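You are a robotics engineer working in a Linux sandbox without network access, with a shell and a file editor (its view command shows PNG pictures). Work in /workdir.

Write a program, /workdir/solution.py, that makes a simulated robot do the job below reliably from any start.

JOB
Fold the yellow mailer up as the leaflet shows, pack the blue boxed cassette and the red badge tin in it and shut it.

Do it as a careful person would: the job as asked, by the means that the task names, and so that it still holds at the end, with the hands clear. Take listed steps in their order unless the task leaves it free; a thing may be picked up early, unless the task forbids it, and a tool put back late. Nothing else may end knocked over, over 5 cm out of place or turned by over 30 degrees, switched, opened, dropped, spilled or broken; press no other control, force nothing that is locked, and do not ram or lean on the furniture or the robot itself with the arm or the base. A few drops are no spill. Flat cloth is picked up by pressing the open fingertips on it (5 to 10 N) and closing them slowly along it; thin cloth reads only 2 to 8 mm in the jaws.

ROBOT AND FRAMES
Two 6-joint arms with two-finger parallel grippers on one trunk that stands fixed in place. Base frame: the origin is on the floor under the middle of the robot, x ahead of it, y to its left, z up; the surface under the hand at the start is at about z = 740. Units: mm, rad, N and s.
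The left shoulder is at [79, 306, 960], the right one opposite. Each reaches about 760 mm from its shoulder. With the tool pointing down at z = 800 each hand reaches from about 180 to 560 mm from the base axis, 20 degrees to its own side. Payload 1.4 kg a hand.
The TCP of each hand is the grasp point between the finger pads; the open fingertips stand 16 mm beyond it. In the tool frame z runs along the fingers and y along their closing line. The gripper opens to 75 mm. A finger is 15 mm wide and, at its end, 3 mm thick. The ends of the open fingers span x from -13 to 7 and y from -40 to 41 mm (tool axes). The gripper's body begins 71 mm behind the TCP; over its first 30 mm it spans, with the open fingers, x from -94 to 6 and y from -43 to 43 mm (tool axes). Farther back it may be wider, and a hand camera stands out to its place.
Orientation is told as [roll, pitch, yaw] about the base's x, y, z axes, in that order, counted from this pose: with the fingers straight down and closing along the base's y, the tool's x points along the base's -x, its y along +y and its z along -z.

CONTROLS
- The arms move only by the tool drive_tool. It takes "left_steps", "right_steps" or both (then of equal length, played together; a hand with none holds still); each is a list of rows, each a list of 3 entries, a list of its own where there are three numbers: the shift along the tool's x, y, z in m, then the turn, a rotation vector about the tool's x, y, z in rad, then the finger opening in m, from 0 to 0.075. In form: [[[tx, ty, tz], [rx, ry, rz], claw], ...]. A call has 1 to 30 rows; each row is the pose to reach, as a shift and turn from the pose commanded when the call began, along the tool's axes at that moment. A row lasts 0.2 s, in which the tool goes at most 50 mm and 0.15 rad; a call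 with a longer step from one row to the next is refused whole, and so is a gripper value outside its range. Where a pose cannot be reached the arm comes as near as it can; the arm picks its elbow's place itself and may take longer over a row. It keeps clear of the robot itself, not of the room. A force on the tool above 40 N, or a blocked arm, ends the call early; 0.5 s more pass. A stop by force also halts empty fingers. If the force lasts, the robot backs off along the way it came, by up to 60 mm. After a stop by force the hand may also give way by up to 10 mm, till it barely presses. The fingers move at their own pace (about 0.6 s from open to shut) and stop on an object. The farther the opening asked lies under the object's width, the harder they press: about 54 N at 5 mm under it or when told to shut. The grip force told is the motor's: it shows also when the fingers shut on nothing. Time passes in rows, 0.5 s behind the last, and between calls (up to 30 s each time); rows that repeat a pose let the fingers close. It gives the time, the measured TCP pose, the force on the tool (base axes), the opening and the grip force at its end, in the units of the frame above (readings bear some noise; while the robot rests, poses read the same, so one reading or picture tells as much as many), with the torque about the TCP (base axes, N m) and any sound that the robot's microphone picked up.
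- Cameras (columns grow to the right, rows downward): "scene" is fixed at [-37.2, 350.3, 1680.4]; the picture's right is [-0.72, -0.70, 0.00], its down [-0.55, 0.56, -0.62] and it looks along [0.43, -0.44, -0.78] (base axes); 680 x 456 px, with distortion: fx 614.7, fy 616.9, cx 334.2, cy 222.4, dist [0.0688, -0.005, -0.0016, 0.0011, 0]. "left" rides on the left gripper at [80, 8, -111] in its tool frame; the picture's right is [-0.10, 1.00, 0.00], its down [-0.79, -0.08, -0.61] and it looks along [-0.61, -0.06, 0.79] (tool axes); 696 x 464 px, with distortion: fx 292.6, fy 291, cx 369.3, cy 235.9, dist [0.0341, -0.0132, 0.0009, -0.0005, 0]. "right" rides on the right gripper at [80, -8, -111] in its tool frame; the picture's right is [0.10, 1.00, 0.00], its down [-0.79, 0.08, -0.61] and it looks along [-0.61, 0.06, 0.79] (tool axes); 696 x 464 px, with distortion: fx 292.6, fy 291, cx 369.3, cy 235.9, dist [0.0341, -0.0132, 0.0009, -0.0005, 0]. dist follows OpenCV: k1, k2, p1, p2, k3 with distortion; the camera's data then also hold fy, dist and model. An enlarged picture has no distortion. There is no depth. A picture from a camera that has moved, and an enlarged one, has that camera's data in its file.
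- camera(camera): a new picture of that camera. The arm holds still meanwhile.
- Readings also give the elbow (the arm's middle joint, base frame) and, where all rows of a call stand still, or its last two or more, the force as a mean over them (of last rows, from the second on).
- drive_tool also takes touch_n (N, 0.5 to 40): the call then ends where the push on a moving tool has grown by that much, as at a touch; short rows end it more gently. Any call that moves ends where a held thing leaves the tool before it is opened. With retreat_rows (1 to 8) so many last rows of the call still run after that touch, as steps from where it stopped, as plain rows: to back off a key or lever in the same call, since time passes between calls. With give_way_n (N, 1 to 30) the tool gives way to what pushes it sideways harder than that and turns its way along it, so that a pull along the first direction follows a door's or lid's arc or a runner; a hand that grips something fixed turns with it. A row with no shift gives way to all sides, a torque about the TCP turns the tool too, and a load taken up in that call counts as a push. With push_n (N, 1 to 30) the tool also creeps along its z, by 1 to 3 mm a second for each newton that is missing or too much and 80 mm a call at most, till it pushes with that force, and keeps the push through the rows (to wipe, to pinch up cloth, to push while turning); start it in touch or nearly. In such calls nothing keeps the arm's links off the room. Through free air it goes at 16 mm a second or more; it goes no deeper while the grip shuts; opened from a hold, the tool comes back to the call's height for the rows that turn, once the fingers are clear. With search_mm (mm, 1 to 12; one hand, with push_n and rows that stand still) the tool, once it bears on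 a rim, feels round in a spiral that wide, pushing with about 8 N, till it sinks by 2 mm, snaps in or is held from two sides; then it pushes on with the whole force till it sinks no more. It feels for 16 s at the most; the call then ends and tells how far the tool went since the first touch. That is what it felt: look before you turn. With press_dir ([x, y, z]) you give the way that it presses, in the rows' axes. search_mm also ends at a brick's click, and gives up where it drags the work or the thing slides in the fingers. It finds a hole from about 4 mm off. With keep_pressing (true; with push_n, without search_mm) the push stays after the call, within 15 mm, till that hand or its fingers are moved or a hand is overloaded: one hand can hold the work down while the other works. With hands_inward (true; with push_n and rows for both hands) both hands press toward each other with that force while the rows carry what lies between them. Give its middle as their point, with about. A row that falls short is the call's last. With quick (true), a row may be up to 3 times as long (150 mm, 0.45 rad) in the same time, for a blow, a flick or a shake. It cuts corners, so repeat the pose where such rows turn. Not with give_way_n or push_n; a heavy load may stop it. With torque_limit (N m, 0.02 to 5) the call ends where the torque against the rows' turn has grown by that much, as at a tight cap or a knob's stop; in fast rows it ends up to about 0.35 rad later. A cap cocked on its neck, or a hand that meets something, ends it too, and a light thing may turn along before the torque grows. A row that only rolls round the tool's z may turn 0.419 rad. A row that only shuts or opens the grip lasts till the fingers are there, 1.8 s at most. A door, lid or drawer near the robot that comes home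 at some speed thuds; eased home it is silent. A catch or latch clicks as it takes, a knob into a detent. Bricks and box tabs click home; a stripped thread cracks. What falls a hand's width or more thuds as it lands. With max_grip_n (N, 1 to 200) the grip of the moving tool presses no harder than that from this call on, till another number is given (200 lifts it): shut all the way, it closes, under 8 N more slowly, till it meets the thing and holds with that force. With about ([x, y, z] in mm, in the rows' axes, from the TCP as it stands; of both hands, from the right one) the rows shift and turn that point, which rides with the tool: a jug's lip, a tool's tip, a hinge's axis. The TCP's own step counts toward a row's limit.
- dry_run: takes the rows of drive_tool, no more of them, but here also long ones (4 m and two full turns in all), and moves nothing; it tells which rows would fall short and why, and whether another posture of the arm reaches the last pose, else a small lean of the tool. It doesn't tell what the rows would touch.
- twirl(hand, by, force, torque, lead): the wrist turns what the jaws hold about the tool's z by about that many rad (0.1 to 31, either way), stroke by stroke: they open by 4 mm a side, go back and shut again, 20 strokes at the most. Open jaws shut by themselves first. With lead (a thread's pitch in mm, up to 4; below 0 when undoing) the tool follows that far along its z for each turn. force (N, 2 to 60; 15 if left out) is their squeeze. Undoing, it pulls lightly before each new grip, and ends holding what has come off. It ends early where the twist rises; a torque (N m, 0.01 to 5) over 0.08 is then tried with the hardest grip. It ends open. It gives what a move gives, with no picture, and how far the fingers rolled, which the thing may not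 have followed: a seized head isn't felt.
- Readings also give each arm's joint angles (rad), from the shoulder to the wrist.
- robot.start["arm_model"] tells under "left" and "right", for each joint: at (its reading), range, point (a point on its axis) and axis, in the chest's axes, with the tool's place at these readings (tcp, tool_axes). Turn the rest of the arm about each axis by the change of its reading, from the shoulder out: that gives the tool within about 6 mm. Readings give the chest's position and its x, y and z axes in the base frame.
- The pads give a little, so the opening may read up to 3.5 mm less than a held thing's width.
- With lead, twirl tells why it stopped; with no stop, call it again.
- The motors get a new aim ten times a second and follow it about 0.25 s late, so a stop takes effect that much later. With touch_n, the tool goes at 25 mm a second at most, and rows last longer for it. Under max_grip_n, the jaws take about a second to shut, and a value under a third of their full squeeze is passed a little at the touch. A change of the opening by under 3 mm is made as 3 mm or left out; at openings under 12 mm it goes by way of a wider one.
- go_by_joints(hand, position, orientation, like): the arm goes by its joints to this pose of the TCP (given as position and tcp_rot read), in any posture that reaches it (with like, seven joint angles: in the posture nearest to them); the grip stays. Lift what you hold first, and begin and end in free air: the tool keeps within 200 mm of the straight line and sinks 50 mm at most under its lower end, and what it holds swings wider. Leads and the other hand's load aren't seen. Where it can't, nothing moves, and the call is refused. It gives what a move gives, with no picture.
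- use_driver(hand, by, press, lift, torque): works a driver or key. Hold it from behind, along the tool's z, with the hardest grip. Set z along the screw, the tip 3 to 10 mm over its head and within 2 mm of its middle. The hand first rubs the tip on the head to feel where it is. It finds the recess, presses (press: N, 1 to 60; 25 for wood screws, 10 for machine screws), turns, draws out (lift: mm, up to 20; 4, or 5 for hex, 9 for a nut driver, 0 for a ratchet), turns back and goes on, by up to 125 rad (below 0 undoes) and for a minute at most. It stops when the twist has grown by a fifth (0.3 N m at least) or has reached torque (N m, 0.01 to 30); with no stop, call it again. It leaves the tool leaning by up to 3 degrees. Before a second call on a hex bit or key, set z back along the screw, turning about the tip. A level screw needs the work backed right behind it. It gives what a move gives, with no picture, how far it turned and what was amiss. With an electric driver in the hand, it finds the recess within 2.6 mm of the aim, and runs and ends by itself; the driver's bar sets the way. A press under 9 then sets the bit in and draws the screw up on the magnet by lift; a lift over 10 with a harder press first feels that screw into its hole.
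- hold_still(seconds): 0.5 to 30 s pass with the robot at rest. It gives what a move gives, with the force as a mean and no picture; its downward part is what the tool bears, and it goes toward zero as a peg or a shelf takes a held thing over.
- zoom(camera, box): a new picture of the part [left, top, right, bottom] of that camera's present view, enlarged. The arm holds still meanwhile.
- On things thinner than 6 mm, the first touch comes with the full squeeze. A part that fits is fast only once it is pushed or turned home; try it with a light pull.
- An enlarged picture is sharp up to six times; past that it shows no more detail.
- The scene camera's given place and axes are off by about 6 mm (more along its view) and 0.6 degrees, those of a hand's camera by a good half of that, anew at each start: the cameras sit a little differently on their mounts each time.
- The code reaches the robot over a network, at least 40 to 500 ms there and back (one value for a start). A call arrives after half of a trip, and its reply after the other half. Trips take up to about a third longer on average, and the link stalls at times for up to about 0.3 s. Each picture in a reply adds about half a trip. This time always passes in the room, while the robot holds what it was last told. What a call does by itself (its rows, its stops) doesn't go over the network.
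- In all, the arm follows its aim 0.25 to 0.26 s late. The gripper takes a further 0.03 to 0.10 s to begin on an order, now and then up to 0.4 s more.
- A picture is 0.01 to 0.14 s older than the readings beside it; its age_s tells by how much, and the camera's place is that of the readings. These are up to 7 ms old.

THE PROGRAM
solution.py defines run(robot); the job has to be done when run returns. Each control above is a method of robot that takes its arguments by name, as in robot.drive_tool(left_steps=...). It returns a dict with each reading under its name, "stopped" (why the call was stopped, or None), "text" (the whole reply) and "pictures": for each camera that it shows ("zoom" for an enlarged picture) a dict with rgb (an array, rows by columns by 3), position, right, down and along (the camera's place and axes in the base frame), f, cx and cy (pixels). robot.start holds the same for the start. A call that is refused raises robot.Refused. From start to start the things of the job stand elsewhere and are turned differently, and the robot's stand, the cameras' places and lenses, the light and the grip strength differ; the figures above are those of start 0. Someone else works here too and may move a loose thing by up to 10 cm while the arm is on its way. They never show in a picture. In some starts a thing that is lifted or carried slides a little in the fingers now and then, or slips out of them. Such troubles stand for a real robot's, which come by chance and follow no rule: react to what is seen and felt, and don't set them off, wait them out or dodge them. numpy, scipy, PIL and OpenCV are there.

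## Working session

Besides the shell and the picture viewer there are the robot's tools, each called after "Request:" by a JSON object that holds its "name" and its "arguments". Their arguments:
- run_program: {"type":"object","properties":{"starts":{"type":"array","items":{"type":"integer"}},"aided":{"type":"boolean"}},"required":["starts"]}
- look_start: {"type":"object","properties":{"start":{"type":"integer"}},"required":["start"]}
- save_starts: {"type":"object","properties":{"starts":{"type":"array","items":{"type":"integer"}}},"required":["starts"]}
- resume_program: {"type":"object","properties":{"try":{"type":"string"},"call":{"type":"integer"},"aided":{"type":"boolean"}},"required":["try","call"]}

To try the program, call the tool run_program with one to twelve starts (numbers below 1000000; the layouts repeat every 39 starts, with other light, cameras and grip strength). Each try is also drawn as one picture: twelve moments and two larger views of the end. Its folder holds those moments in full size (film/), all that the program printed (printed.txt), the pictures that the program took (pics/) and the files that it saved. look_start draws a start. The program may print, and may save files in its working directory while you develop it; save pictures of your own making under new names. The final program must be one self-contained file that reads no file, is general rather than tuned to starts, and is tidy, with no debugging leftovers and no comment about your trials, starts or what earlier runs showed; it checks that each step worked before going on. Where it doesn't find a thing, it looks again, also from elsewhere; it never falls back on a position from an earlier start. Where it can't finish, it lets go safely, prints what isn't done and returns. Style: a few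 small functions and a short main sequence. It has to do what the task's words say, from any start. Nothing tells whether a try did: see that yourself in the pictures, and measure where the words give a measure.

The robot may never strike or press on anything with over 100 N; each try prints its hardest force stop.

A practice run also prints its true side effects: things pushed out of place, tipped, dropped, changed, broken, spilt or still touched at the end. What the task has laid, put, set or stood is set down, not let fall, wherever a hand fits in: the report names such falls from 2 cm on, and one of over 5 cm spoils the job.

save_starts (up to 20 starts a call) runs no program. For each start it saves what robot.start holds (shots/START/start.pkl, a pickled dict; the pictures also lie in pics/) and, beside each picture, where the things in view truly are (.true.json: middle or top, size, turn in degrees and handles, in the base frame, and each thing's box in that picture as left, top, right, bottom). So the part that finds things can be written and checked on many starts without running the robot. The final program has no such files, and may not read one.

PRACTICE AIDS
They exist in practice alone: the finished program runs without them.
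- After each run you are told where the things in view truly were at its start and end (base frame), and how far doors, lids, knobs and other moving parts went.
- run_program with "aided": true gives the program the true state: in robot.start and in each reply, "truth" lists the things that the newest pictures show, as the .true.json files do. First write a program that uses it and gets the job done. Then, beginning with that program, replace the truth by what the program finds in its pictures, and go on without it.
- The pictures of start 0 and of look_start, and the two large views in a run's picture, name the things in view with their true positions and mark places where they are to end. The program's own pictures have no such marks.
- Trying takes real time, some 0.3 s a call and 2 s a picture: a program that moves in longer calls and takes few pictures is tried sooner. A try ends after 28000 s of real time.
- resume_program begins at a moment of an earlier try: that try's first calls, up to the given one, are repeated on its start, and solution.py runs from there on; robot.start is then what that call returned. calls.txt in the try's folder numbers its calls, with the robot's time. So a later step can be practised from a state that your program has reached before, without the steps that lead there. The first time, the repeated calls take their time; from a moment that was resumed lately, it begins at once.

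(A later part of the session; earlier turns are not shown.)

```bash
cd /workdir; cat build.sh; wc -l dev/*.py; cat dev/a_geom.py
```

```text
#!/bin/bash
# usage: build.sh main.py  -> solution.py (development build with dbg.py)
cd /workdir; cat dev/a_geom.py dev/b_vision.py dev/c_rig.py dev/d_fold.py dev/e_pack.py dev/dbg.py "$@" > solution.py; python3 -c "import ast;ast.parse(open('solution.py').read())"
   225 dev/a_geom.py
   400 dev/b_vision.py
    20 dev/base0.py
   157 dev/c_rig.py
   437 dev/d_fold.py
   186 dev/dbg.py
   292 dev/e_pack.py
   109 dev/f_main.py
    64 dev/flat.py
    28 dev/kin.py
    90 dev/mock.py
    38 dev/off.py
     7 dev/rect.py
    39 dev/x1.py
    48 dev/x2.py
    18 dev/x3.py
    18 dev/x4.py
    15 dev/x5.py
    10 dev/x6.py
    28 dev/x_common.py
  2229 total
import cv2
import numpy as np
from scipy.ndimage import map_coordinates
from scipy.optimize import minimize
from scipy.spatial.transform import Rotation

X, Y, Z = np.eye(3)
TABLE = 740.0
HALF_CARD = 1.4


class Failed(Exception):
    """A step could not be done."""


# ---------------------------------------------------------------- frames (4 x 4; mm, degrees)

def unit(v):
    return np.asarray(v, float) / np.linalg.norm(v)


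def frame(rot=None, pos=(0, 0, 0)):
    t = np.eye(4)
    t[:3, :3] = np.eye(3) if rot is None else rot
    t[:3, 3] = pos
    return t


def shift(x=0, y=0, z=0):
    return frame(pos=(x, y, z))


def turn(axis, angle, about=(0, 0, 0)):
    rot = cv2.Rodrigues(np.asarray(axis, float) * np.radians(angle))[0]
    return frame(rot, about - rot @ about)


def twist(v):
    """The small move given by a shift (mm) and a rotation vector (degrees)."""
    return frame(cv2.Rodrigues(np.radians(v[3:]))[0], v[:3])


def inv(t):
    return frame(t[:3, :3].T, -t[:3, :3].T @ t[:3, 3])


def carry(t, points):
    return np.asarray(points, float) @ t[:3, :3].T + t[:3, 3]


def rotvec(t):
    return Rotation.from_matrix(t[:3, :3]).as_rotvec(degrees=True)


def apart(a, b):
    """Distance and angle between two frames."""
    return np.linalg.norm(a[:3, 3] - b[:3, 3]), np.linalg.norm(rotvec(inv(a) @ b))


def block(xs, ys, zs):
    return np.array([(x, y, z) for x in xs for y in ys for z in zs], float)


def polar(radius, angle):
    return radius * np.array([np.cos(np.radians(angle)), np.sin(np.radians(angle))])


def between(a, b, part):
    d = inv(a) @ b
    return a @ twist(np.r_[d[:3, 3], rotvec(d)] * part)


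# ---------------------------------------------------------------- the mailer's die cut

def mirrored(half):
    return half + [(-x, y) for x, y in half[::-1] if x]


def die_cut():
    """Panel name -> parent, point on its crease, the crease's axis, outline in the flat blank.

    The blank's x runs along the box to its right, y toward the lid. Outlines run anticlockwise.
    """
    notch = [(11, -115.5), (10, -111), (7.7, -107.6), (4.4, -105.3), (0, -104.4)][::-1]
    panels = {
        'base': (None, (0, 0), X, mirrored([(83.2, -54), (83.2, 54)])),
        'front': ('base', (0, -54), -X, mirrored(notch + [(80, -115.5), (80, -54)])),
        'back': ('base', (0, 54), X, mirrored([(80, 54), (80, 114.8)])),
        'lid': ('back', (0, 114.8), X, mirrored([(72, 114.8), (72, 219.5)])),
        'tuck': ('lid', (0, 219.5), X, mirrored([(68, 219.5), (68, 250), (66.5, 260.2), (62, 268),
                                                 (56.4, 272), (50, 274.5), (42, 275.2)]))}
    ear = [(80, 58), (126.3, 58), (130, 62), (130, 97.8), (105, 112), (80, 113.3)]
    wing = [(72, 117.5), (81, 119), (88.6, 122), (98, 128.2), (109.2, 139.6), (121.5, 156.8),
            (124.6, 162.3), (124.5, 195), (72, 213.4)]
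    sides = {'front ear': ('front', 80, [(x, -y) for x, y in ear[::-1]]),
             'back ear': ('back', 80, ear),
             'wing': ('lid', 72, wing),
             'outer': ('base', 83.2, [(83.2, -55.6), (144.4, -55.6), (144.4, 55.6), (83.2, 55.6)]),
             'top': ('outer', 144.4, [(144.4, -52), (151, -52), (151, 52), (144.4, 52)]),
             'inner': ('top', 151, [(151, -51.8), (210.5, -48.6), (210.5, 48.6), (151, 51.8)])}
    for s in (1, -1):
        for name, (parent, x, outline) in sides.items():
            panels[name, s] = ((parent, s) if parent in sides else parent, (s * x, 0), -s * Y,
                               [(s * u, v) for u, v in outline[::s]])
    return {name: (parent, np.array([*point, 0.0]), axis, np.array(outline, float))
            for name, (parent, point, axis, outline) in panels.items()}


PANELS = die_cut()
NAMES = list(PANELS)


def branch(name):
    """The numbers of a panel and of all that hang on it."""
    return [NAMES.index(name)] + [k for child in NAMES if PANELS[child][0] == name for k in branch(child)]


BRANCHES = {name: branch(name) for name in NAMES}
OUTLINES = {name: np.pad(panel[3], ((0, 0), (0, 1))) for name, panel in PANELS.items()}
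SLOTS = [np.array([(x - 2.7, y - 11.6), (x - 2.7, y + 11.6), (x + 2.7, y + 11.6), (x + 2.7, y - 11.6)])
         for x in (-77, 77) for y in (-28.5, 28.5)]


def panel_map():
    """Which panel lies where in the flat blank: 2 cells a millimetre, -1 for none."""
    cells = np.full((1200, 1200), -1, np.int16)
    for k, (*_, outline) in enumerate(PANELS.values()):
        cv2.fillPoly(cells, [np.round(outline * 2 + 600).astype(np.int32)], k)
    return cells


PANEL_MAP = panel_map()


def panel_at(points):
    cell = np.clip(np.nan_to_num(points[..., :2]) * 2 + 600.5, 0, 1199).astype(int)
    return PANEL_MAP[cell[..., 1], cell[..., 0]]


CARD_POINTS = np.array([(x, y, 0.0) for x in range(-203, 210, 14) for y in range(-108, 275, 14)])
CARD_POINTS = CARD_POINTS[panel_at(CARD_POINTS) >= 0]
CARD_OWNER = panel_at(CARD_POINTS)


def edge_samples():
    """Points along the panels' edges, their outward normals, their panels, and the panels beyond."""
    found = []
    outlines = [(k, p[3]) for k, p in enumerate(PANELS.values())] + [(0, slot) for slot in SLOTS]
    for k, outline in outlines:
        for a, b in zip(outline, np.roll(outline, -1, 0)):
            count = int(np.linalg.norm(b - a) / 5 + 0.3)
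            normal = unit([b[1] - a[1], a[0] - b[0], 0])
            found += [(np.r_[a + (b - a) * (i + 0.5) / count, 0], normal, k) for i in range(count)]
    points, normals, owner = map(np.array, zip(*found))
    beyond = panel_at(points + normals)
    return points, normals, owner, np.where(beyond == owner, -1, beyond)


EDGE_POINTS, EDGE_NORMALS, EDGE_OWNER, EDGE_BEYOND = edge_samples()


def folded(base, angles):
    """Each panel's frame, which takes points of the flat blank to where they are now."""
    frames = {'base': base}
    for name, angle in zip(NAMES[1:], angles):
        parent, point, axis, _ = PANELS[name]
        frames[name] = frames[parent] @ turn(axis, angle, point)
    return frames


# ---------------------------------------------------------------- arms

TOOL_DOWN = np.diag([-1.0, 1.0, -1.0])
JOINTS = [0, 1, 3, 4, 5, 6]
TIP = 15.5


def read_pose(reply, hand):
    rot = Rotation.from_euler('xyz', reply[hand + '_tcp_rot']).as_matrix() @ TOOL_DOWN
    return frame(rot, reply[hand + '_position'])


def hand_hulls(gap):
    """Convex pieces of a hand in its tool frame: two fingers, the body, the wrist, the camera."""
    finger = np.array([(7, 0, 16), (7, 3, 16), (-4, 0, 16), (-4, 3, 16), (7, 0, -71), (7, 25, -71),
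                       (7, 25, -58), (-78, 0, -58), (-78, 25, -58), (-95, 0, -71), (-95, 25, -71)], float)
    return [(finger + (0, gap / 2, 0)) * (1, s, 1) for s in (1, -1)] + [
        block((-95, 7), (-45, 45), (-101, -61)), block((-76, -12), (-32, 32), (-260, -101)),
        block((62, 102), (-24, 24), (-135, -95)), block((-12, 70), (-12, 12), (-135, -112))]


class Chain:
    """One arm's kinematics; angles in degrees."""

    def __init__(self, model, chest):
        self.zero = np.degrees(model['at'])[JOINTS]
        self.limits = np.degrees(model['range'])[JOINTS].T
        self.points = np.array(model['point'])[JOINTS] + chest
        self.axes = np.array([unit(model['axis'][j]) for j in JOINTS])
        rot = Rotation.from_matrix(np.transpose(model['tool_axes'])).as_matrix()
        self.tool = frame(rot, np.add(model['tcp'], chest))

    def links(self, q):
        frames = [np.eye(4)]
        for axis, angle, point in zip(self.axes, q - self.zero, self.points):
            frames.append(frames[-1] @ turn(axis, angle, point))
        return frames[1:]

    def pose(self, q):
        return self.links(q)[-1] @ self.tool

    def solve(self, goal, q):
        """Joint angles that reach a pose, sought from q on, and by how much they miss it."""
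        for _ in range(40):
            links = self.links(q)
            now = links[-1] @ self.tool
            error = np.r_[(goal[:3, 3] - now[:3, 3]) / 4, rotvec(goal @ inv(now))]
            if abs(error).max() < 0.005:
                break
            axes = np.array([t[:3, :3] @ a for t, a in zip(links, self.axes)])
            arms = now[:3, 3] - np.array([carry(t, p) for t, p in zip(links, self.points)])
            jac = np.hstack([np.radians(np.cross(axes, arms)) / 4, axes]).T
            step = np.linalg.solve(jac.T @ jac + 1e-3 * np.eye(6), jac.T @ error)
            q = np.clip(q + step * min(1, 25 / abs(step).max()), *self.limits)
        return q, abs(error).max()
```

```bash
cd /workdir; cat dev/b_vision.py
```

```text
# ---------------------------------------------------------------- pictures

class View:
    """A picture, its lens, and where the robot says that it was taken."""

    def __init__(self, camera, picture, joints, gaps):
        self.camera, self.joints, self.gaps = camera, joints, gaps
        self.told = frame(np.transpose([picture[k] for k in ('right', 'down', 'along')]), picture['position'])
        self.focal = np.array([picture['f'], picture.get('fy') or picture['f']])
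        self.centre = np.array([picture['cx'], picture['cy']])
        self.dist = np.array(picture['dist'] if 'dist' in picture else np.zeros(5), float)
        self.rgb = cv2.GaussianBlur(picture['rgb'].astype(np.float32), (0, 0), 0.7)
        self.size = np.array(self.rgb.shape[1::-1])
        red, green, blue = np.moveaxis(self.rgb, 2, 0)
        self.coloured = {'tin': (red - green > 0.27 * (red + green + 30)) & (green - blue < 0.25 * (red - green)),
                         'cassette': blue - np.maximum(red, green) > 0.25 * (blue + 15)}
        self.glow = green - blue
        self.yellow = self.glow / (green + blue + 15)

    def project(self, pose, points):
        """Pixels of points; those behind or far beside the camera land outside the picture."""
        p = carry(inv(pose), points)
        x, y = np.moveaxis(np.clip(p[..., :2] / np.maximum(p[..., 2:], 1e-3), -2, 2), -1, 0)
        k1, k2, p1, p2, k3 = self.dist
        r2 = np.minimum(x * x + y * y, 3)
        gain = 1 + r2 * (k1 + r2 * (k2 + r2 * k3))
        return self.centre + self.focal * np.stack([x * gain + 2 * p1 * x * y + p2 * (r2 + 2 * x * x),
                                                    y * gain + 2 * p2 * x * y + p1 * (r2 + 2 * y * y)], -1)

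    def shows(self, pixels, margin=3):
        return ((pixels > margin) & (pixels < self.size - 1 - margin)).all(-1)


def sample(image, pixels):
    return map_coordinates(image, [pixels[..., 1], pixels[..., 0]], order=1, mode='nearest')


def hidden_by_card(frames, eye, points, owner):
    hidden = np.zeros(len(points), bool)
    for k, t in enumerate(frames.values()):
        start, ends = carry(inv(t), eye), carry(inv(t), points)
        with np.errstate(divide='ignore', invalid='ignore'):
            part = start[2] / (start[2] - ends[:, 2])
            hit = start + part[:, None] * (ends - start)
            ahead = (part > 0) & ((1 - part) * np.linalg.norm(ends - start, axis=1) > 2)
        hidden |= ahead & (panel_at(hit) == k) & (owner != k)
    return hidden


def visible_edges(frames, eye):
    """Samples on the edges that bound the card as seen from eye: flat points, normals, panels."""
    side = np.array([np.sign(carry(inv(t), eye)[2]) for t in frames.values()])
    crease = EDGE_BEYOND >= 0
    keep = ~crease | (side[EDGE_OWNER] != side[EDGE_BEYOND])
    points = EDGE_POINTS + HALF_CARD * (side[EDGE_OWNER, None] * Z + 0.7 * crease[:, None] * EDGE_NORMALS)
    stack = np.array(list(frames.values()))[EDGE_OWNER]
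    world = place(stack, points)
    facing = abs(np.sum(stack[:, :3, 2] * (world - eye), 1)) / np.linalg.norm(world - eye, axis=1)
    keep &= (facing > 0.12) & ~hidden_by_card(frames, eye, place(stack, points - 2 * EDGE_NORMALS), EDGE_OWNER)
    keep &= ~hidden_by_card(frames, eye, world, EDGE_OWNER)
    return points[keep], EDGE_NORMALS[keep], EDGE_OWNER[keep]


def place(stack, points):
    return np.einsum('nij,nj->ni', stack[:, :3, :3], points) + stack[:, :3, 3]


def edge_strength(view, pixels, normals, steps):
    """How much the card seems to end at each of so many steps along the normals (0 to about 1)."""
    line = pixels[:, None] + normals[:, None] * np.arange(steps[0] - 2, steps[-1] + 2.1, 0.5)[:, None]
    yellow, glow = sample(view.yellow, line), sample(view.glow, line)
    drop = (glow[:, 3:-5] - glow[:, 5:-3]) / (glow[:, :-8].clip(0) + 10)
    drop = np.maximum(drop, -0.6 * drop) + yellow[:, 3:-5] - yellow[:, 5:-3]
    return drop * np.clip((yellow[:, :-8] - 0.3) / 0.15, 0, 1)


def find_edges(view, pixels, normals, reach):
    """Offsets along the normals to the card's edges within reach, and which of them were found."""
    steps = np.arange(-np.ceil(reach.max()), np.ceil(reach.max()) + 0.1, 0.5)
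    strength = edge_strength(view, pixels, normals, steps)
    best = np.argmax(np.minimum(strength, 0.35 + 0.2 * strength) * np.clip(1 - 0.5 * (steps / reach[:, None]) ** 2, 0, 1), 1)
    best = np.clip(best, 1, len(steps) - 2)
    a, b, c = (strength[np.arange(len(best)), best + i] for i in (-1, 0, 1))
    offsets = steps[best] + 0.5 * np.clip(0.5 * (a - c) / np.minimum(a - 2 * b + c, -1e-6), -1, 1)
    return offsets, (b > 0.06) & (abs(offsets) < reach)


# ---------------------------------------------------------------- what is known of the scene

# The range and the step in which a crease's angle is sought.
SCANS = {'front': (-4, 105, 3), 'back': (-3, 105, 1.5), 'lid': (-50, 95, 2), 'tuck': (-30, 120, 4), 'wing': (-12, 120, 4),
         'front ear': (-36, 115, 4), 'back ear': (-36, 115, 4), 'outer': (0, 95, 3), 'top': (0, 100, 10), 'inner': (-40, 110, 4)}


class World:
    """Mean and covariance of the mailer's pose and folds, the joints' errors and the cameras' errors."""

    BOX, FOLDS, SCENE = slice(0, 3), slice(3, 19), slice(43, 49)
    OFFSETS = {'left': slice(19, 25), 'right': slice(31, 37)}
    MOUNTS = {'left': slice(25, 31), 'right': slice(37, 43), 'scene': SCENE}
    JITTER = np.array([1.0, 1.0, 1.0, 0.3, 0.3, 0.3])
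    WANDER = np.array([0.06, 0.05, 0.05, 0.12, 0.12, 0.12])

    def __init__(self, start):
        self.chains = {h: Chain(start['arm_model'][h], np.array(start['chest position'])) for h in self.OFFSETS}
        self.lens = {h: inv(read_pose(start, h)) @ View(h, start['pictures'][h], None, None).told for h in self.chains}
        arm = [0.8, 0.6, 0.6, 1.8, 1.8, 1.8, 3, 3, 3.5, 0.35, 0.35, 0.35]
        self.x, self.seen, self.unsure, self.locked = np.zeros(49), np.zeros(16), set(), set()
        self.cov = np.diag(np.r_[15, 15, 4, [0.2] * 16, arm, arm, 5, 5, 8, 0.6, 0.6, 0.6] ** 2)

    def box(self, x=None):
        x = self.x if x is None else x
        return shift(x[0], x[1], TABLE + HALF_CARD) @ turn(Z, x[2])

    def panels(self, x=None):
        return folded(self.box(x), (self.x if x is None else x)[self.FOLDS])

    def angle(self, name):
        return self.x[2 + NAMES.index(name)]

    def doubt(self, index, spread, value=None):
        """Something may have changed by about spread, or is now near value."""
        self.cov[index, index] += np.square(spread)
        if value is not None:
            self.x[index] = value

    def expect(self, name, angle, spread):
        """A crease should now stand near an angle. With a wide spread, it is sought if it is not seen there."""
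        if name not in self.locked:
            self.doubt(2 + NAMES.index(name), spread, angle)
            self.unsure |= {name} if spread >= 6 else set()

    def lock(self, *names):
        """These creases are now held square."""
        for name in names:
            index = 2 + NAMES.index(name)
            self.cov[index], self.cov[:, index] = 0, 0
            self.doubt(index, 1.2, 90)
            self.seen[index - 3] = 90
        self.locked |= set(names)
        self.unsure -= self.locked

    def drift(self):
        """Between two looks, bent creases creep and the arms' errors change."""
        for index, name in enumerate(NAMES[1:], 3):
            self.doubt(index, 0 if name in self.locked else 2 if abs(self.x[index]) > 4 else 0.3)
        for offsets in self.OFFSETS.values():
            self.doubt(np.r_[offsets], self.WANDER)

    def tool(self, hand, joints, x=None):
        """Where a tool truly is at these readings."""
        return self.chains[hand].pose(joints + (self.x if x is None else x)[self.OFFSETS[hand]])

    def camera(self, view, x=None):
        x = self.x if x is None else x
        mount = twist(x[self.MOUNTS[view.camera]])
        if view.camera == 'scene':
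            return view.told @ mount
        return self.tool(view.camera, view.joints[view.camera], x) @ self.lens[view.camera] @ mount

    def masked(self, view):
        """Marks where in a picture the hands and forearms are, and where there is neither they nor card."""
        mask = np.zeros(view.size[::-1], np.uint8)
        pose = self.camera(view)
        for hand, chain in self.chains.items():
            tool = self.tool(hand, view.joints[hand])
            pieces = [carry(tool, p) for p in hand_hulls(view.gaps[hand])[:4 if hand == view.camera else 6]]
            if hand != view.camera:
                joints = [carry(t, p) for t, p in zip(chain.links(view.joints[hand]), chain.points)]
                ball = 45 * np.r_[np.eye(3), -np.eye(3)]
                pieces += [np.r_[a + ball, b + ball] for a, b in zip(joints[1:4], joints[2:5])]
            for piece in pieces:
                piece = np.concatenate([piece + part * (piece[:, None] - piece) for part in (0.25, 0.5)]).reshape(-1, 3)
                piece = piece[carry(inv(pose), piece)[:, 2] > 15]
                if len(piece):
                    cv2.fillConvexPoly(mask, cv2.convexHull(view.project(pose, piece).astype(np.int32)), 1)
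        view.mask = cv2.dilate(mask, np.ones((9, 9), np.uint8))
        view.bare = cv2.erode(((view.yellow < 0.3) & (view.mask == 0)).astype(np.uint8), np.ones((5, 5), np.uint8))
        return view

    def covered(self, view, x):
        """Where in a picture card should be, and is."""
        cover = np.zeros(view.size[::-1], np.uint8)
        for name, t in self.panels(x).items():
            cv2.fillPoly(cover, [view.project(view.pose, carry(t, OUTLINES[name])).astype(np.int32)], 1)
        return cover * (view.yellow > 0.3)

    def edges(self, view, x):
        """Visible edge samples: flat points, their panels, their pixels and their normals there."""
        frames, pose = self.panels(x), view.pose
        points, normals, owner = visible_edges(frames, pose[:3, 3])
        stack = np.array(list(frames.values()))[owner]
        pixels, out, along = (view.project(pose, place(stack, points + d))
                              for d in (0, normals / 2, np.cross(Z, normals) / 2))
        across = (along - pixels) @ [[0, 1], [-1, 0]]
        across *= (np.sign(np.sum(across * (out - pixels), 1)) / (np.linalg.norm(across, axis=1) + 1e-9))[:, None]
        keep = view.shows(pixels) & (sample(view.mask, pixels) == 0)
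        return points[keep], owner[keep], pixels[keep], across[keep]

    def slopes(self, view, x, points, owner):
        """How the pixels of these samples move with the state and with the picture's own jitter."""
        frames, pose = self.panels(x), view.pose
        world = place(np.array(list(frames.values()))[owner], points)
        pixels = view.project(pose, world)
        jac = np.zeros((len(points), 2, len(x) + 6))
        for i in range(19):
            nudged = np.array(list(self.panels(x + 0.1 * (np.arange(len(x)) == i)).values()))
            jac[..., i] = (view.project(pose, place(nudged[owner], points)) - pixels) / 0.1
        for i in range(6):
            jac[..., len(x) + i] = (view.project(pose @ twist(0.1 * np.eye(6)[i]), world) - pixels) / 0.1
        before = inv(self.camera(view, x))
        for i in np.r_[self.MOUNTS[view.camera], self.OFFSETS.get(view.camera, slice(0))]:
            move = before @ self.camera(view, x + 0.1 * (np.arange(len(x)) == i))
            jac[..., i] = jac[..., len(x):] @ np.r_[move[:3, 3], rotvec(move)] / 0.1
        return jac

    def fit(self, views):
        """Corrects the state by the card's edges in these pictures. Gives the samples found and sought, by panel."""
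        n = len(self.x)
        prior = np.r_[self.x, np.zeros(6 * len(views))]
        cov = np.diag(np.r_[np.zeros(n), np.tile(self.JITTER, len(views)) ** 2])
        cov[:n, :n] = self.cov
        state, stiffness = prior.copy(), np.linalg.inv(cov)
        for narrowing in (1, 1, 0.7, 0.5, 0.3, 0.2, 0.1, 0.05, 0, 0):
            samples = []
            for k, view in enumerate(views):
                own = slice(n + 6 * k, n + 6 * k + 6)
                view.pose = self.camera(view, state[:n]) @ twist(state[own])
                points, owner, pixels, across = self.edges(view, state[:n])
                if not len(points):
                    continue
                slope = np.einsum('ni,nij->nj', across, self.slopes(view, state[:n], points, owner))
                jac = np.zeros((len(points), len(state)))
                jac[:, :n], jac[:, own] = slope[:, :n], slope[:, n:]
                scale = np.linalg.norm(slope[:, n:n + 2], axis=1)
                reach = np.clip(3 * narrowing * np.sqrt(np.sum(jac @ cov * jac, 1)), 2 + scale, 50)
                offset, hit = find_edges(view, pixels, across, reach)
                faint = sample(self.covered(view, state[:n]), pixels + 3 * across) > 0
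                samples.append((jac, offset, reach, 1 + scale, owner, hit, faint))
            if not samples:
                return np.zeros((len(NAMES), 2))
            jac, offset, reach, noise, owner, hit, faint = map(np.concatenate, zip(*samples))
            step = np.zeros(len(state))
            for tolerance in (1, 0.5, 0.3, 0.3, 0.3):
                weight = hit / (1 + ((offset - jac @ step) / (tolerance * reach)) ** 2) ** 2
                weight /= noise ** 2 + (0.5 * reach * (narrowing > 0)) ** 2
                information = stiffness + jac.T * weight @ jac
                step = np.linalg.solve(information, jac.T * weight @ offset - stiffness @ (state - prior))
            state += step
        self.x, self.cov = state[:n], np.linalg.inv(information)[:n, :n]
        good = hit & (abs(offset - jac @ step) < 0.7 * noise)
        return np.transpose([np.bincount(owner, w, len(NAMES)) for w in (good, np.where(faint & ~good, 0.4, 1))])

    def likeness(self, view, x):
        """How well a picture bears out a state: edges count for it, blank edges and faces that are not yellow against."""
        _, _, pixels, across = self.edges(view, x)
        strength = edge_strength(view, pixels, across, (-2, 2)).max(1) if len(pixels) else np.zeros(0)
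        faces = view.project(view.pose, place(np.array(list(self.panels(x).values()))[CARD_OWNER], CARD_POINTS))
        return np.sum(np.clip(strength / 0.12, 0, 1) - 0.5) - 1.5 * sample(view.bare, faces[view.shows(faces)]).sum()

    def scan(self, views, name, expected):
        """The angle of a crease that the pictures bear out best, if that is clearly not the present one."""
        index = 2 + NAMES.index(name)
        angles = np.r_[self.x[index], np.arange(*SCANS[name if isinstance(name, str) else name[0]])]
        scores = [sum(self.likeness(v, np.where(np.arange(len(self.x)) == index, a, self.x)) for v in views) for a in angles]
        return angles[np.argmax(scores - np.minimum(abs(angles - expected) / 8, 4) + 3 * (angles == angles[0]))]

    def adjust(self, views):
        """Fits the pictures, trying other angles for doubtful creases whose edges are missing. Gives the share found."""
        guess, cov = self.x.copy(), self.cov.copy()
        counts = self.fit(views)
        changed = False
        for index, name in enumerate(NAMES[1:], 3):
            good, total = counts[BRANCHES[name]].sum(0)
            if name in self.unsure and good < 0.8 * total and counts[:, 0].sum() > 0.5 * counts[:, 1].sum():
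                angle = self.scan(views, name, guess[index])
                if abs(angle - self.x[index]) > 4:
                    guess[index], self.x[index], changed = angle, angle, True
        if changed:
            self.x, self.cov = guess, cov
            counts = self.fit(views)
        return counts[:, 0].sum() / max(counts[:, 1].sum(), 60)

    def locate(self, views):
        """Finds the mailer in pictures: as expected, else folded as when last seen, else farther off."""
        self.drift()
        prior, cov, results = self.x.copy(), self.cov.copy(), []
        self.shares = []
        guesses = [prior[self.FOLDS]] + ([self.seen] if abs(self.seen - prior[self.FOLDS]).max() > 12 else [])
        for reach, folds in [(reach, folds) for reach in (0, 120) for folds in guesses]:
            self.x, self.cov = prior.copy(), cov.copy()
            self.x[self.FOLDS] = folds
            if reach:
                self.search(views, reach, 40)
            share = self.adjust(views)
            if share > 0.6:
                results.append((sum(self.likeness(v, self.x) for v in views) - 6 * len(results), self.x, self.cov))
            self.shares.append(round(100 * share))
            if share > 0.8:
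                break
        _, self.x, self.cov = max(results, key=lambda result: result[0], default=(0, prior, cov))
        if results:
            self.seen, self.unsure = self.x[self.FOLDS].copy(), set()
        return bool(results)

    def search(self, views, reach, turned):
        """Seeks the mailer's place within reach (mm, degrees) by where the pictures are yellow."""
        frames = folded(shift(z=TABLE + HALF_CARD), self.x[self.FOLDS])
        points = place(np.array(list(frames.values()))[CARD_OWNER], CARD_POINTS)
        maps = []
        for view in views:
            pose = self.camera(view)
            votes = np.where(view.yellow > 0.3, 1.0, -1.0) * (view.mask == 0)
            votes[[0, -1]] = votes[:, [0, -1]] = 0
            maps.append((view, pose, cv2.blur(votes, (5, 5))))
        best = self.x[:3]
        for spans, steps in (((reach, reach, turned), (20, 20, 10)), ((20, 20, 10), (5, 5, 2.5))):
            xs, ys, yaws = (b + np.arange(-(a // s), a // s + 1) * s for b, a, s in zip(best, spans, steps))
            places = np.array([(x, y, 0) for x in xs for y in ys])
            scores = np.array([sum(sample(votes, view.project(pose, places[:, None] + carry(turn(Z, yaw), points))).sum(1)
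                                   for view, pose, votes in maps) for yaw in yaws])
            i, k = np.unravel_index(scores.argmax(), scores.shape)
            best = np.r_[places[k, :2], yaws[i]]
        self.cov[:3], self.cov[:, :3] = 0, 0
        self.doubt(np.arange(3), (10, 10, 3), best)

    def fit_fingertips(self, view):
        """Corrects a hand camera's mount by where it sees the open fingertips. Tells whether it saw both."""
        tips = np.array([(6.5, s * (view.gaps[view.camera] / 2 + 1.5), 15.3) for s in (-1, 1)])
        mount = self.MOUNTS[view.camera]

        def pixels(x):
            return view.project(self.lens[view.camera] @ twist(x[mount]), tips).ravel()
        seen = [fingertip(view, guess) for guess in pixels(self.x).reshape(2, 2)]
        if any(p is None for p in seen):
            return False
        return self.correct(pixels, np.ravel(seen), 0.7)

    def touched(self, hand, joints, gap, height):
        """Corrects an arm's errors by the height at which its fingertips bear on something."""
        ends = np.concatenate([finger[:4] for finger in hand_hulls(gap)[:2]])
        self.correct(lambda x: carry(self.tool(hand, joints, x), ends)[:, 2].min(keepdims=True), height, 0.8)

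    def correct(self, predict, seen, noise):
        """Takes in a measurement unless it is implausible."""
        now = predict(self.x)
        jac = np.transpose([(predict(self.x + 0.1 * e) - now) / 0.1 for e in np.eye(len(self.x))])
        error, spread = seen - now, jac @ self.cov @ jac.T + noise ** 2 * np.eye(len(now))
        if error @ np.linalg.solve(spread, error) > 25:
            return False
        gain = self.cov @ jac.T @ np.linalg.inv(spread)
        self.x, self.cov = self.x + gain @ error, self.cov - gain @ jac @ self.cov
        return True


def fingertip(view, guess):
    """The apex of the dark finger that points up the picture near guess, or None."""
    u, v = np.round(guess).astype(int) - 30
    patch = cv2.resize(view.rgb[v:v + 70, u:u + 60, 0], None, fx=4, fy=4, interpolation=cv2.INTER_CUBIC)
    ground, finger = np.median(patch[:60]), np.percentile(patch[-30:], 8)
    _, labels = cv2.connectedComponents((patch < (ground + finger) / 2).astype(np.uint8))
    blob = labels == np.bincount(labels[-1][labels[-1] > 0], minlength=2).argmax()
    rows, columns = np.nonzero(blob)
    if finger > 0.6 * ground or not len(rows) or not 0 < rows.min() < 230 or not 40 < blob[rows.min() + 40].sum() < 88:
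        return None
    return u + columns[rows < rows.min() + 10].mean() / 4 - 0.375, v + rows.min() / 4 - 0.5


# ---------------------------------------------------------------- tin and cassette in pictures

SHAPES = {'tin': {'flat': np.array([(*polar(25, a), z) for a in range(0, 360, 15) for z in (1, 18)])},
          'cassette': {'upright': block((-8.5, 8.5), (-54.5, 54.5), (17, 78)),
                       'flat': block((-35, 35), (-54.5, 54.5), (0, 17))}}


def find_thing(world, view, name, height=TABLE):
    """The best match of a thing's outline with a patch of its colour: overlap, how it lies, and its frame."""
    pose, best = world.camera(view), (0, None, None)
    mask = cv2.morphologyEx(view.coloured[name].astype(np.uint8), cv2.MORPH_CLOSE, np.ones((7, 7), np.uint8))
    for contour in cv2.findContours(mask, cv2.RETR_EXTERNAL, cv2.CHAIN_APPROX_SIMPLE)[0]:
        patch = cv2.convexHull(contour).astype(np.float32)
        ray = pose[:3, :3] @ np.r_[(patch.mean((0, 1)) - view.centre) / view.focal, 1]
        for posture, shape in SHAPES[name].items():
            guess = pose[:3, 3] + ray * (height + shape[:, 2].mean() - pose[2, 3]) / min(ray[2], -0.01)
            if cv2.contourArea(contour) < 60 or not (170 < guess[0] < 720 and abs(guess[1]) < 750):
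                continue

            def mismatch(p):
                pixels = view.project(pose, carry(shift(p[0], p[1], height) @ turn(Z, p[2]), shape))
                outline = cv2.convexHull(pixels.astype(np.float32))
                common = cv2.intersectConvexConvex(outline, patch)[0]
                return -common / (cv2.contourArea(outline) + cv2.contourArea(patch) - common)
            first = np.array(min(((*guess[:2], yaw) for yaw in range(-90, 90, 15)), key=mismatch))
            fit = minimize(mismatch, first, method='Nelder-Mead', tol=0.05,
                           options={'initial_simplex': first + 8 * np.eye(4, 3, -1)})
            if -fit.fun > best[0]:
                best = -fit.fun, posture, shift(*fit.x[:2], height) @ turn(Z, fit.x[2] if name == 'cassette' else 0)
    return best
```

```bash
cd /workdir; cat dev/c_rig.py
```

```text
# ---------------------------------------------------------------- moving and looking

HANDS = ('left', 'right')
SIDE = {'left': 1, 'right': -1}
OTHER = {'left': 'right', 'right': 'left'}


def pose_at(spot, hand, point, lean=0, pitch=0, yaw=0, finger=0):
    """The tool pose with the fingertips at a point (ahead, to the hand's own side, up) from spot.

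    The hand leans to its own side, pitches toward its camera and yaws inward. With finger, the point
    is not between the tips but so far toward the outer one.
    """
    s = SIDE[hand]
    return (spot @ shift(point[0], s * point[1], point[2]) @ turn(Z, -s * yaw) @ turn(X, -s * lean)
            @ turn(Y, -pitch) @ frame(TOOL_DOWN) @ shift(-1.5, -s * finger, -TIP))


class Rig:
    """The robot, driven in true poses."""

    def __init__(self, robot):
        self.robot, self.world, self.clicks = robot, World(robot.start), 0
        self.note(robot.start)
        self.command = dict(self.joints)
        self.opening = {h: 75.0 for h in HANDS}
        self.carrying, self.places = None, {}

    def note(self, reply):
        self.reply = reply
        self.clicks += str(reply.get('heard')).count('click')
        self.gaps = {h: reply[h + '_finger_gap'] for h in HANDS}
        self.joints = {h: chain.solve(read_pose(reply, h), np.degrees(reply[h + '_joint angles'])[JOINTS])[0]
                       for h, chain in self.world.chains.items()}

    def pose(self, hand):
        return self.world.tool(hand, self.joints[hand])

    def tip(self, hand):
        return carry(self.pose(hand), (1.5, 0, TIP))

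    def aim(self, hand):
        return self.world.tool(hand, self.command[hand])

    def readings_for(self, hand, pose, near):
        """The joint readings at which the tool truly has this pose."""
        offsets = self.world.x[self.world.OFFSETS[hand]]
        for first in (near, self.command[hand]):
            q, miss = self.world.chains[hand].solve(pose, first + offsets)
            if miss < 1:
                return q - offsets
        raise Failed(f'the {hand} hand cannot reach {np.round(pose[:3, 3])}')

    def play(self, tracks, **options):
        """Plays rows of (joint readings, opening) for one hand or both. Tells why it stopped, if it did."""
        chains = self.world.chains
        while len(next(iter(tracks.values()))):
            leap = np.array([apart(chains[h].pose(self.command[h]), chains[h].pose(t[0][0])) for h, t in tracks.items()])
            count, steps = int((leap / (45, 8)).max()), {}
            tracks = {h: [(q, t[0][1]) for q in np.linspace(self.command[h], t[0][0], count + 2)[1:-1]] + t
                      for h, t in tracks.items()}
            for hand, track in tracks.items():
                moves = [inv(chains[hand].pose(self.command[hand])) @ chains[hand].pose(q) for q, _ in track[:30]]
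                steps[hand + '_steps'] = [[(t[:3, 3] / 1000).tolist(), np.radians(rotvec(t)).tolist(), gap / 1000]
                                          for t, (_, gap) in zip(moves, track)]
                self.command[hand], self.opening[hand] = track[:30][-1]
            self.note(self.robot.drive_tool(**steps, **options))
            stopped, done = self.reply['stopped'], 30
            short = [h for h in tracks if f'{h} hand out of reach' in self.reply['text']]
            self.command.update({h: self.joints[h] for h in (tracks if stopped else short)})
            if stopped and 'held thing' in stopped and not self.carrying:
                done = 1 + np.argmin(sum(abs(np.array([q for q, _ in t[:30]]) - self.joints[h]).sum(1) for h, t in tracks.items()))
            elif stopped and 'touch_n' not in options:
                raise Failed(stopped)
            elif stopped or short:
                return stopped or 'out of reach'
            tracks = {h: t[done:] for h, t in tracks.items()}
        return None

    def move(self, speed=25, rest=0, left=None, right=None, **options):
        """Straight moves through waypoints, each a pose or (pose, opening); speed is in mm a row."""
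        routes = {h: r if isinstance(r, list) else [r] for h, r in zip(HANDS, (left, right)) if r is not None}
        now = {h: (self.aim(h), self.opening[h]) for h in routes}
        tracks = {h: [] for h in routes}
        for k in range(max(map(len, routes.values()))):
            goals = {h: r[min(k, len(r) - 1)] for h, r in routes.items()}
            goals = {h: g if isinstance(g, tuple) else (g, now[h][1]) for h, g in goals.items()}
            spans = np.array([apart(now[h][0], goals[h][0]) for h in routes])
            count = int(np.ceil(max(spans[:, 0].max() / speed, spans[:, 1].max() / min(7, 0.6 * speed), 0.01)))
            for h, track in tracks.items():
                (a, gap_a), (b, gap_b) = now[h], goals[h]
                for part in np.arange(1, count + 1) / count:
                    q = self.readings_for(h, between(a, b, part), track[-1][0] if track else self.command[h])
                    track.append((q, gap_a + (gap_b - gap_a) * part))
            now = goals
        return self.play({h: t + t[-1:] * rest for h, t in tracks.items()}, **options)

    def swing(self, left=None, right=None):
        """Goes through free air, joint by joint, to a pose or (pose, opening)."""
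        goals = {h: g if isinstance(g, tuple) else (g, self.opening[h])
                 for h, g in zip(HANDS, (left, right)) if g is not None}
        ends = {h: self.readings_for(h, g[0], self.world.chains[h].zero) for h, g in goals.items()}
        count = 2
        for h, end in ends.items():
            poses = [self.world.chains[h].pose(q) for q in np.linspace(self.command[h], end, 11)]
            count = max(count, int(np.ceil(10 * (np.array([apart(*p) for p in zip(poses, poses[1:])]) / (42, 7.5)).max())))
        self.play({h: [(q, goals[h][1]) for q in np.linspace(self.command[h], end, count + 1)[1:]]
                   for h, end in ends.items()}, **({} if self.carrying else {'max_grip_n': 200}))
        for h in ends:
            distance, angle = apart(self.pose(h), self.aim(h))
            if distance > 12 or angle > 5:
                self.command[h] = self.joints[h]

    def settle(self, hand, pose, within=2, gain=0.5):
        """Creeps on till the tool is at the pose. In free air it overshoots; against a load the gain may be 1."""
        for _ in range(3):
            error = pose[:3, 3] - self.pose(hand)[:3, 3]
            if np.linalg.norm(error) < within:
                break
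            self.move(rest=1, **{hand: shift(*np.clip(gain * error, -12, 12)) @ self.aim(hand)})

    def track(self, left, right):
        """Takes both hands through poses against a load; each leads by as much as it has trailed so far."""
        leads = {h: np.zeros(3) for h in HANDS}
        for goals in zip(left, right):
            self.move(speed=8, rest=1, **{h: (shift(*leads[h]) @ pose, opening) for h, (pose, opening) in zip(HANDS, goals)})
            for h, (pose, _) in zip(HANDS, goals):
                leads[h] = np.clip(leads[h] + 0.8 * (pose[:3, 3] - self.pose(h)[:3, 3]), -22, 22)

    def press(self, hand, force, route=None, rest=7, **options):
        """Presses straight down, on the spot or along a route."""
        self.move(rest=rest, push_n=force, press_dir=(-self.aim(hand)[2, :3]).tolist(),
                  **{hand: self.aim(hand) if route is None else route}, **options)

    def wait(self, seconds):
        for part in np.diff([*range(0, seconds, 30), seconds]):
            self.note(self.robot.hold_still(seconds=int(part)))

    def rebase(self, hand):
        """Pressing shifts the commanded pose by an unknown amount; this sets it anew, in free air."""
        pose = self.world.chains[hand].pose(self.joints[hand])
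        self.command[hand] = self.joints[hand]
        angles = Rotation.from_matrix(pose[:3, :3] @ TOOL_DOWN).as_euler('xyz')
        self.note(self.robot.go_by_joints(hand=hand, position=pose[:3, 3].tolist(), orientation=angles.tolist()))

    def spot(self):
        """The mailer's frame, turned by quarter turns so that its x points away from the robot."""
        return self.world.box() @ turn(Z, -90 * np.round(self.world.x[2] / 90))

    def view(self, camera, reply=None):
        picture = (reply or self.robot.camera(camera=camera))['pictures'][camera]
        return self.world.masked(View(camera, picture, self.joints, self.gaps))

    def look(self, *cameras):
        return self.world.locate([self.view(c) for c in cameras])
```

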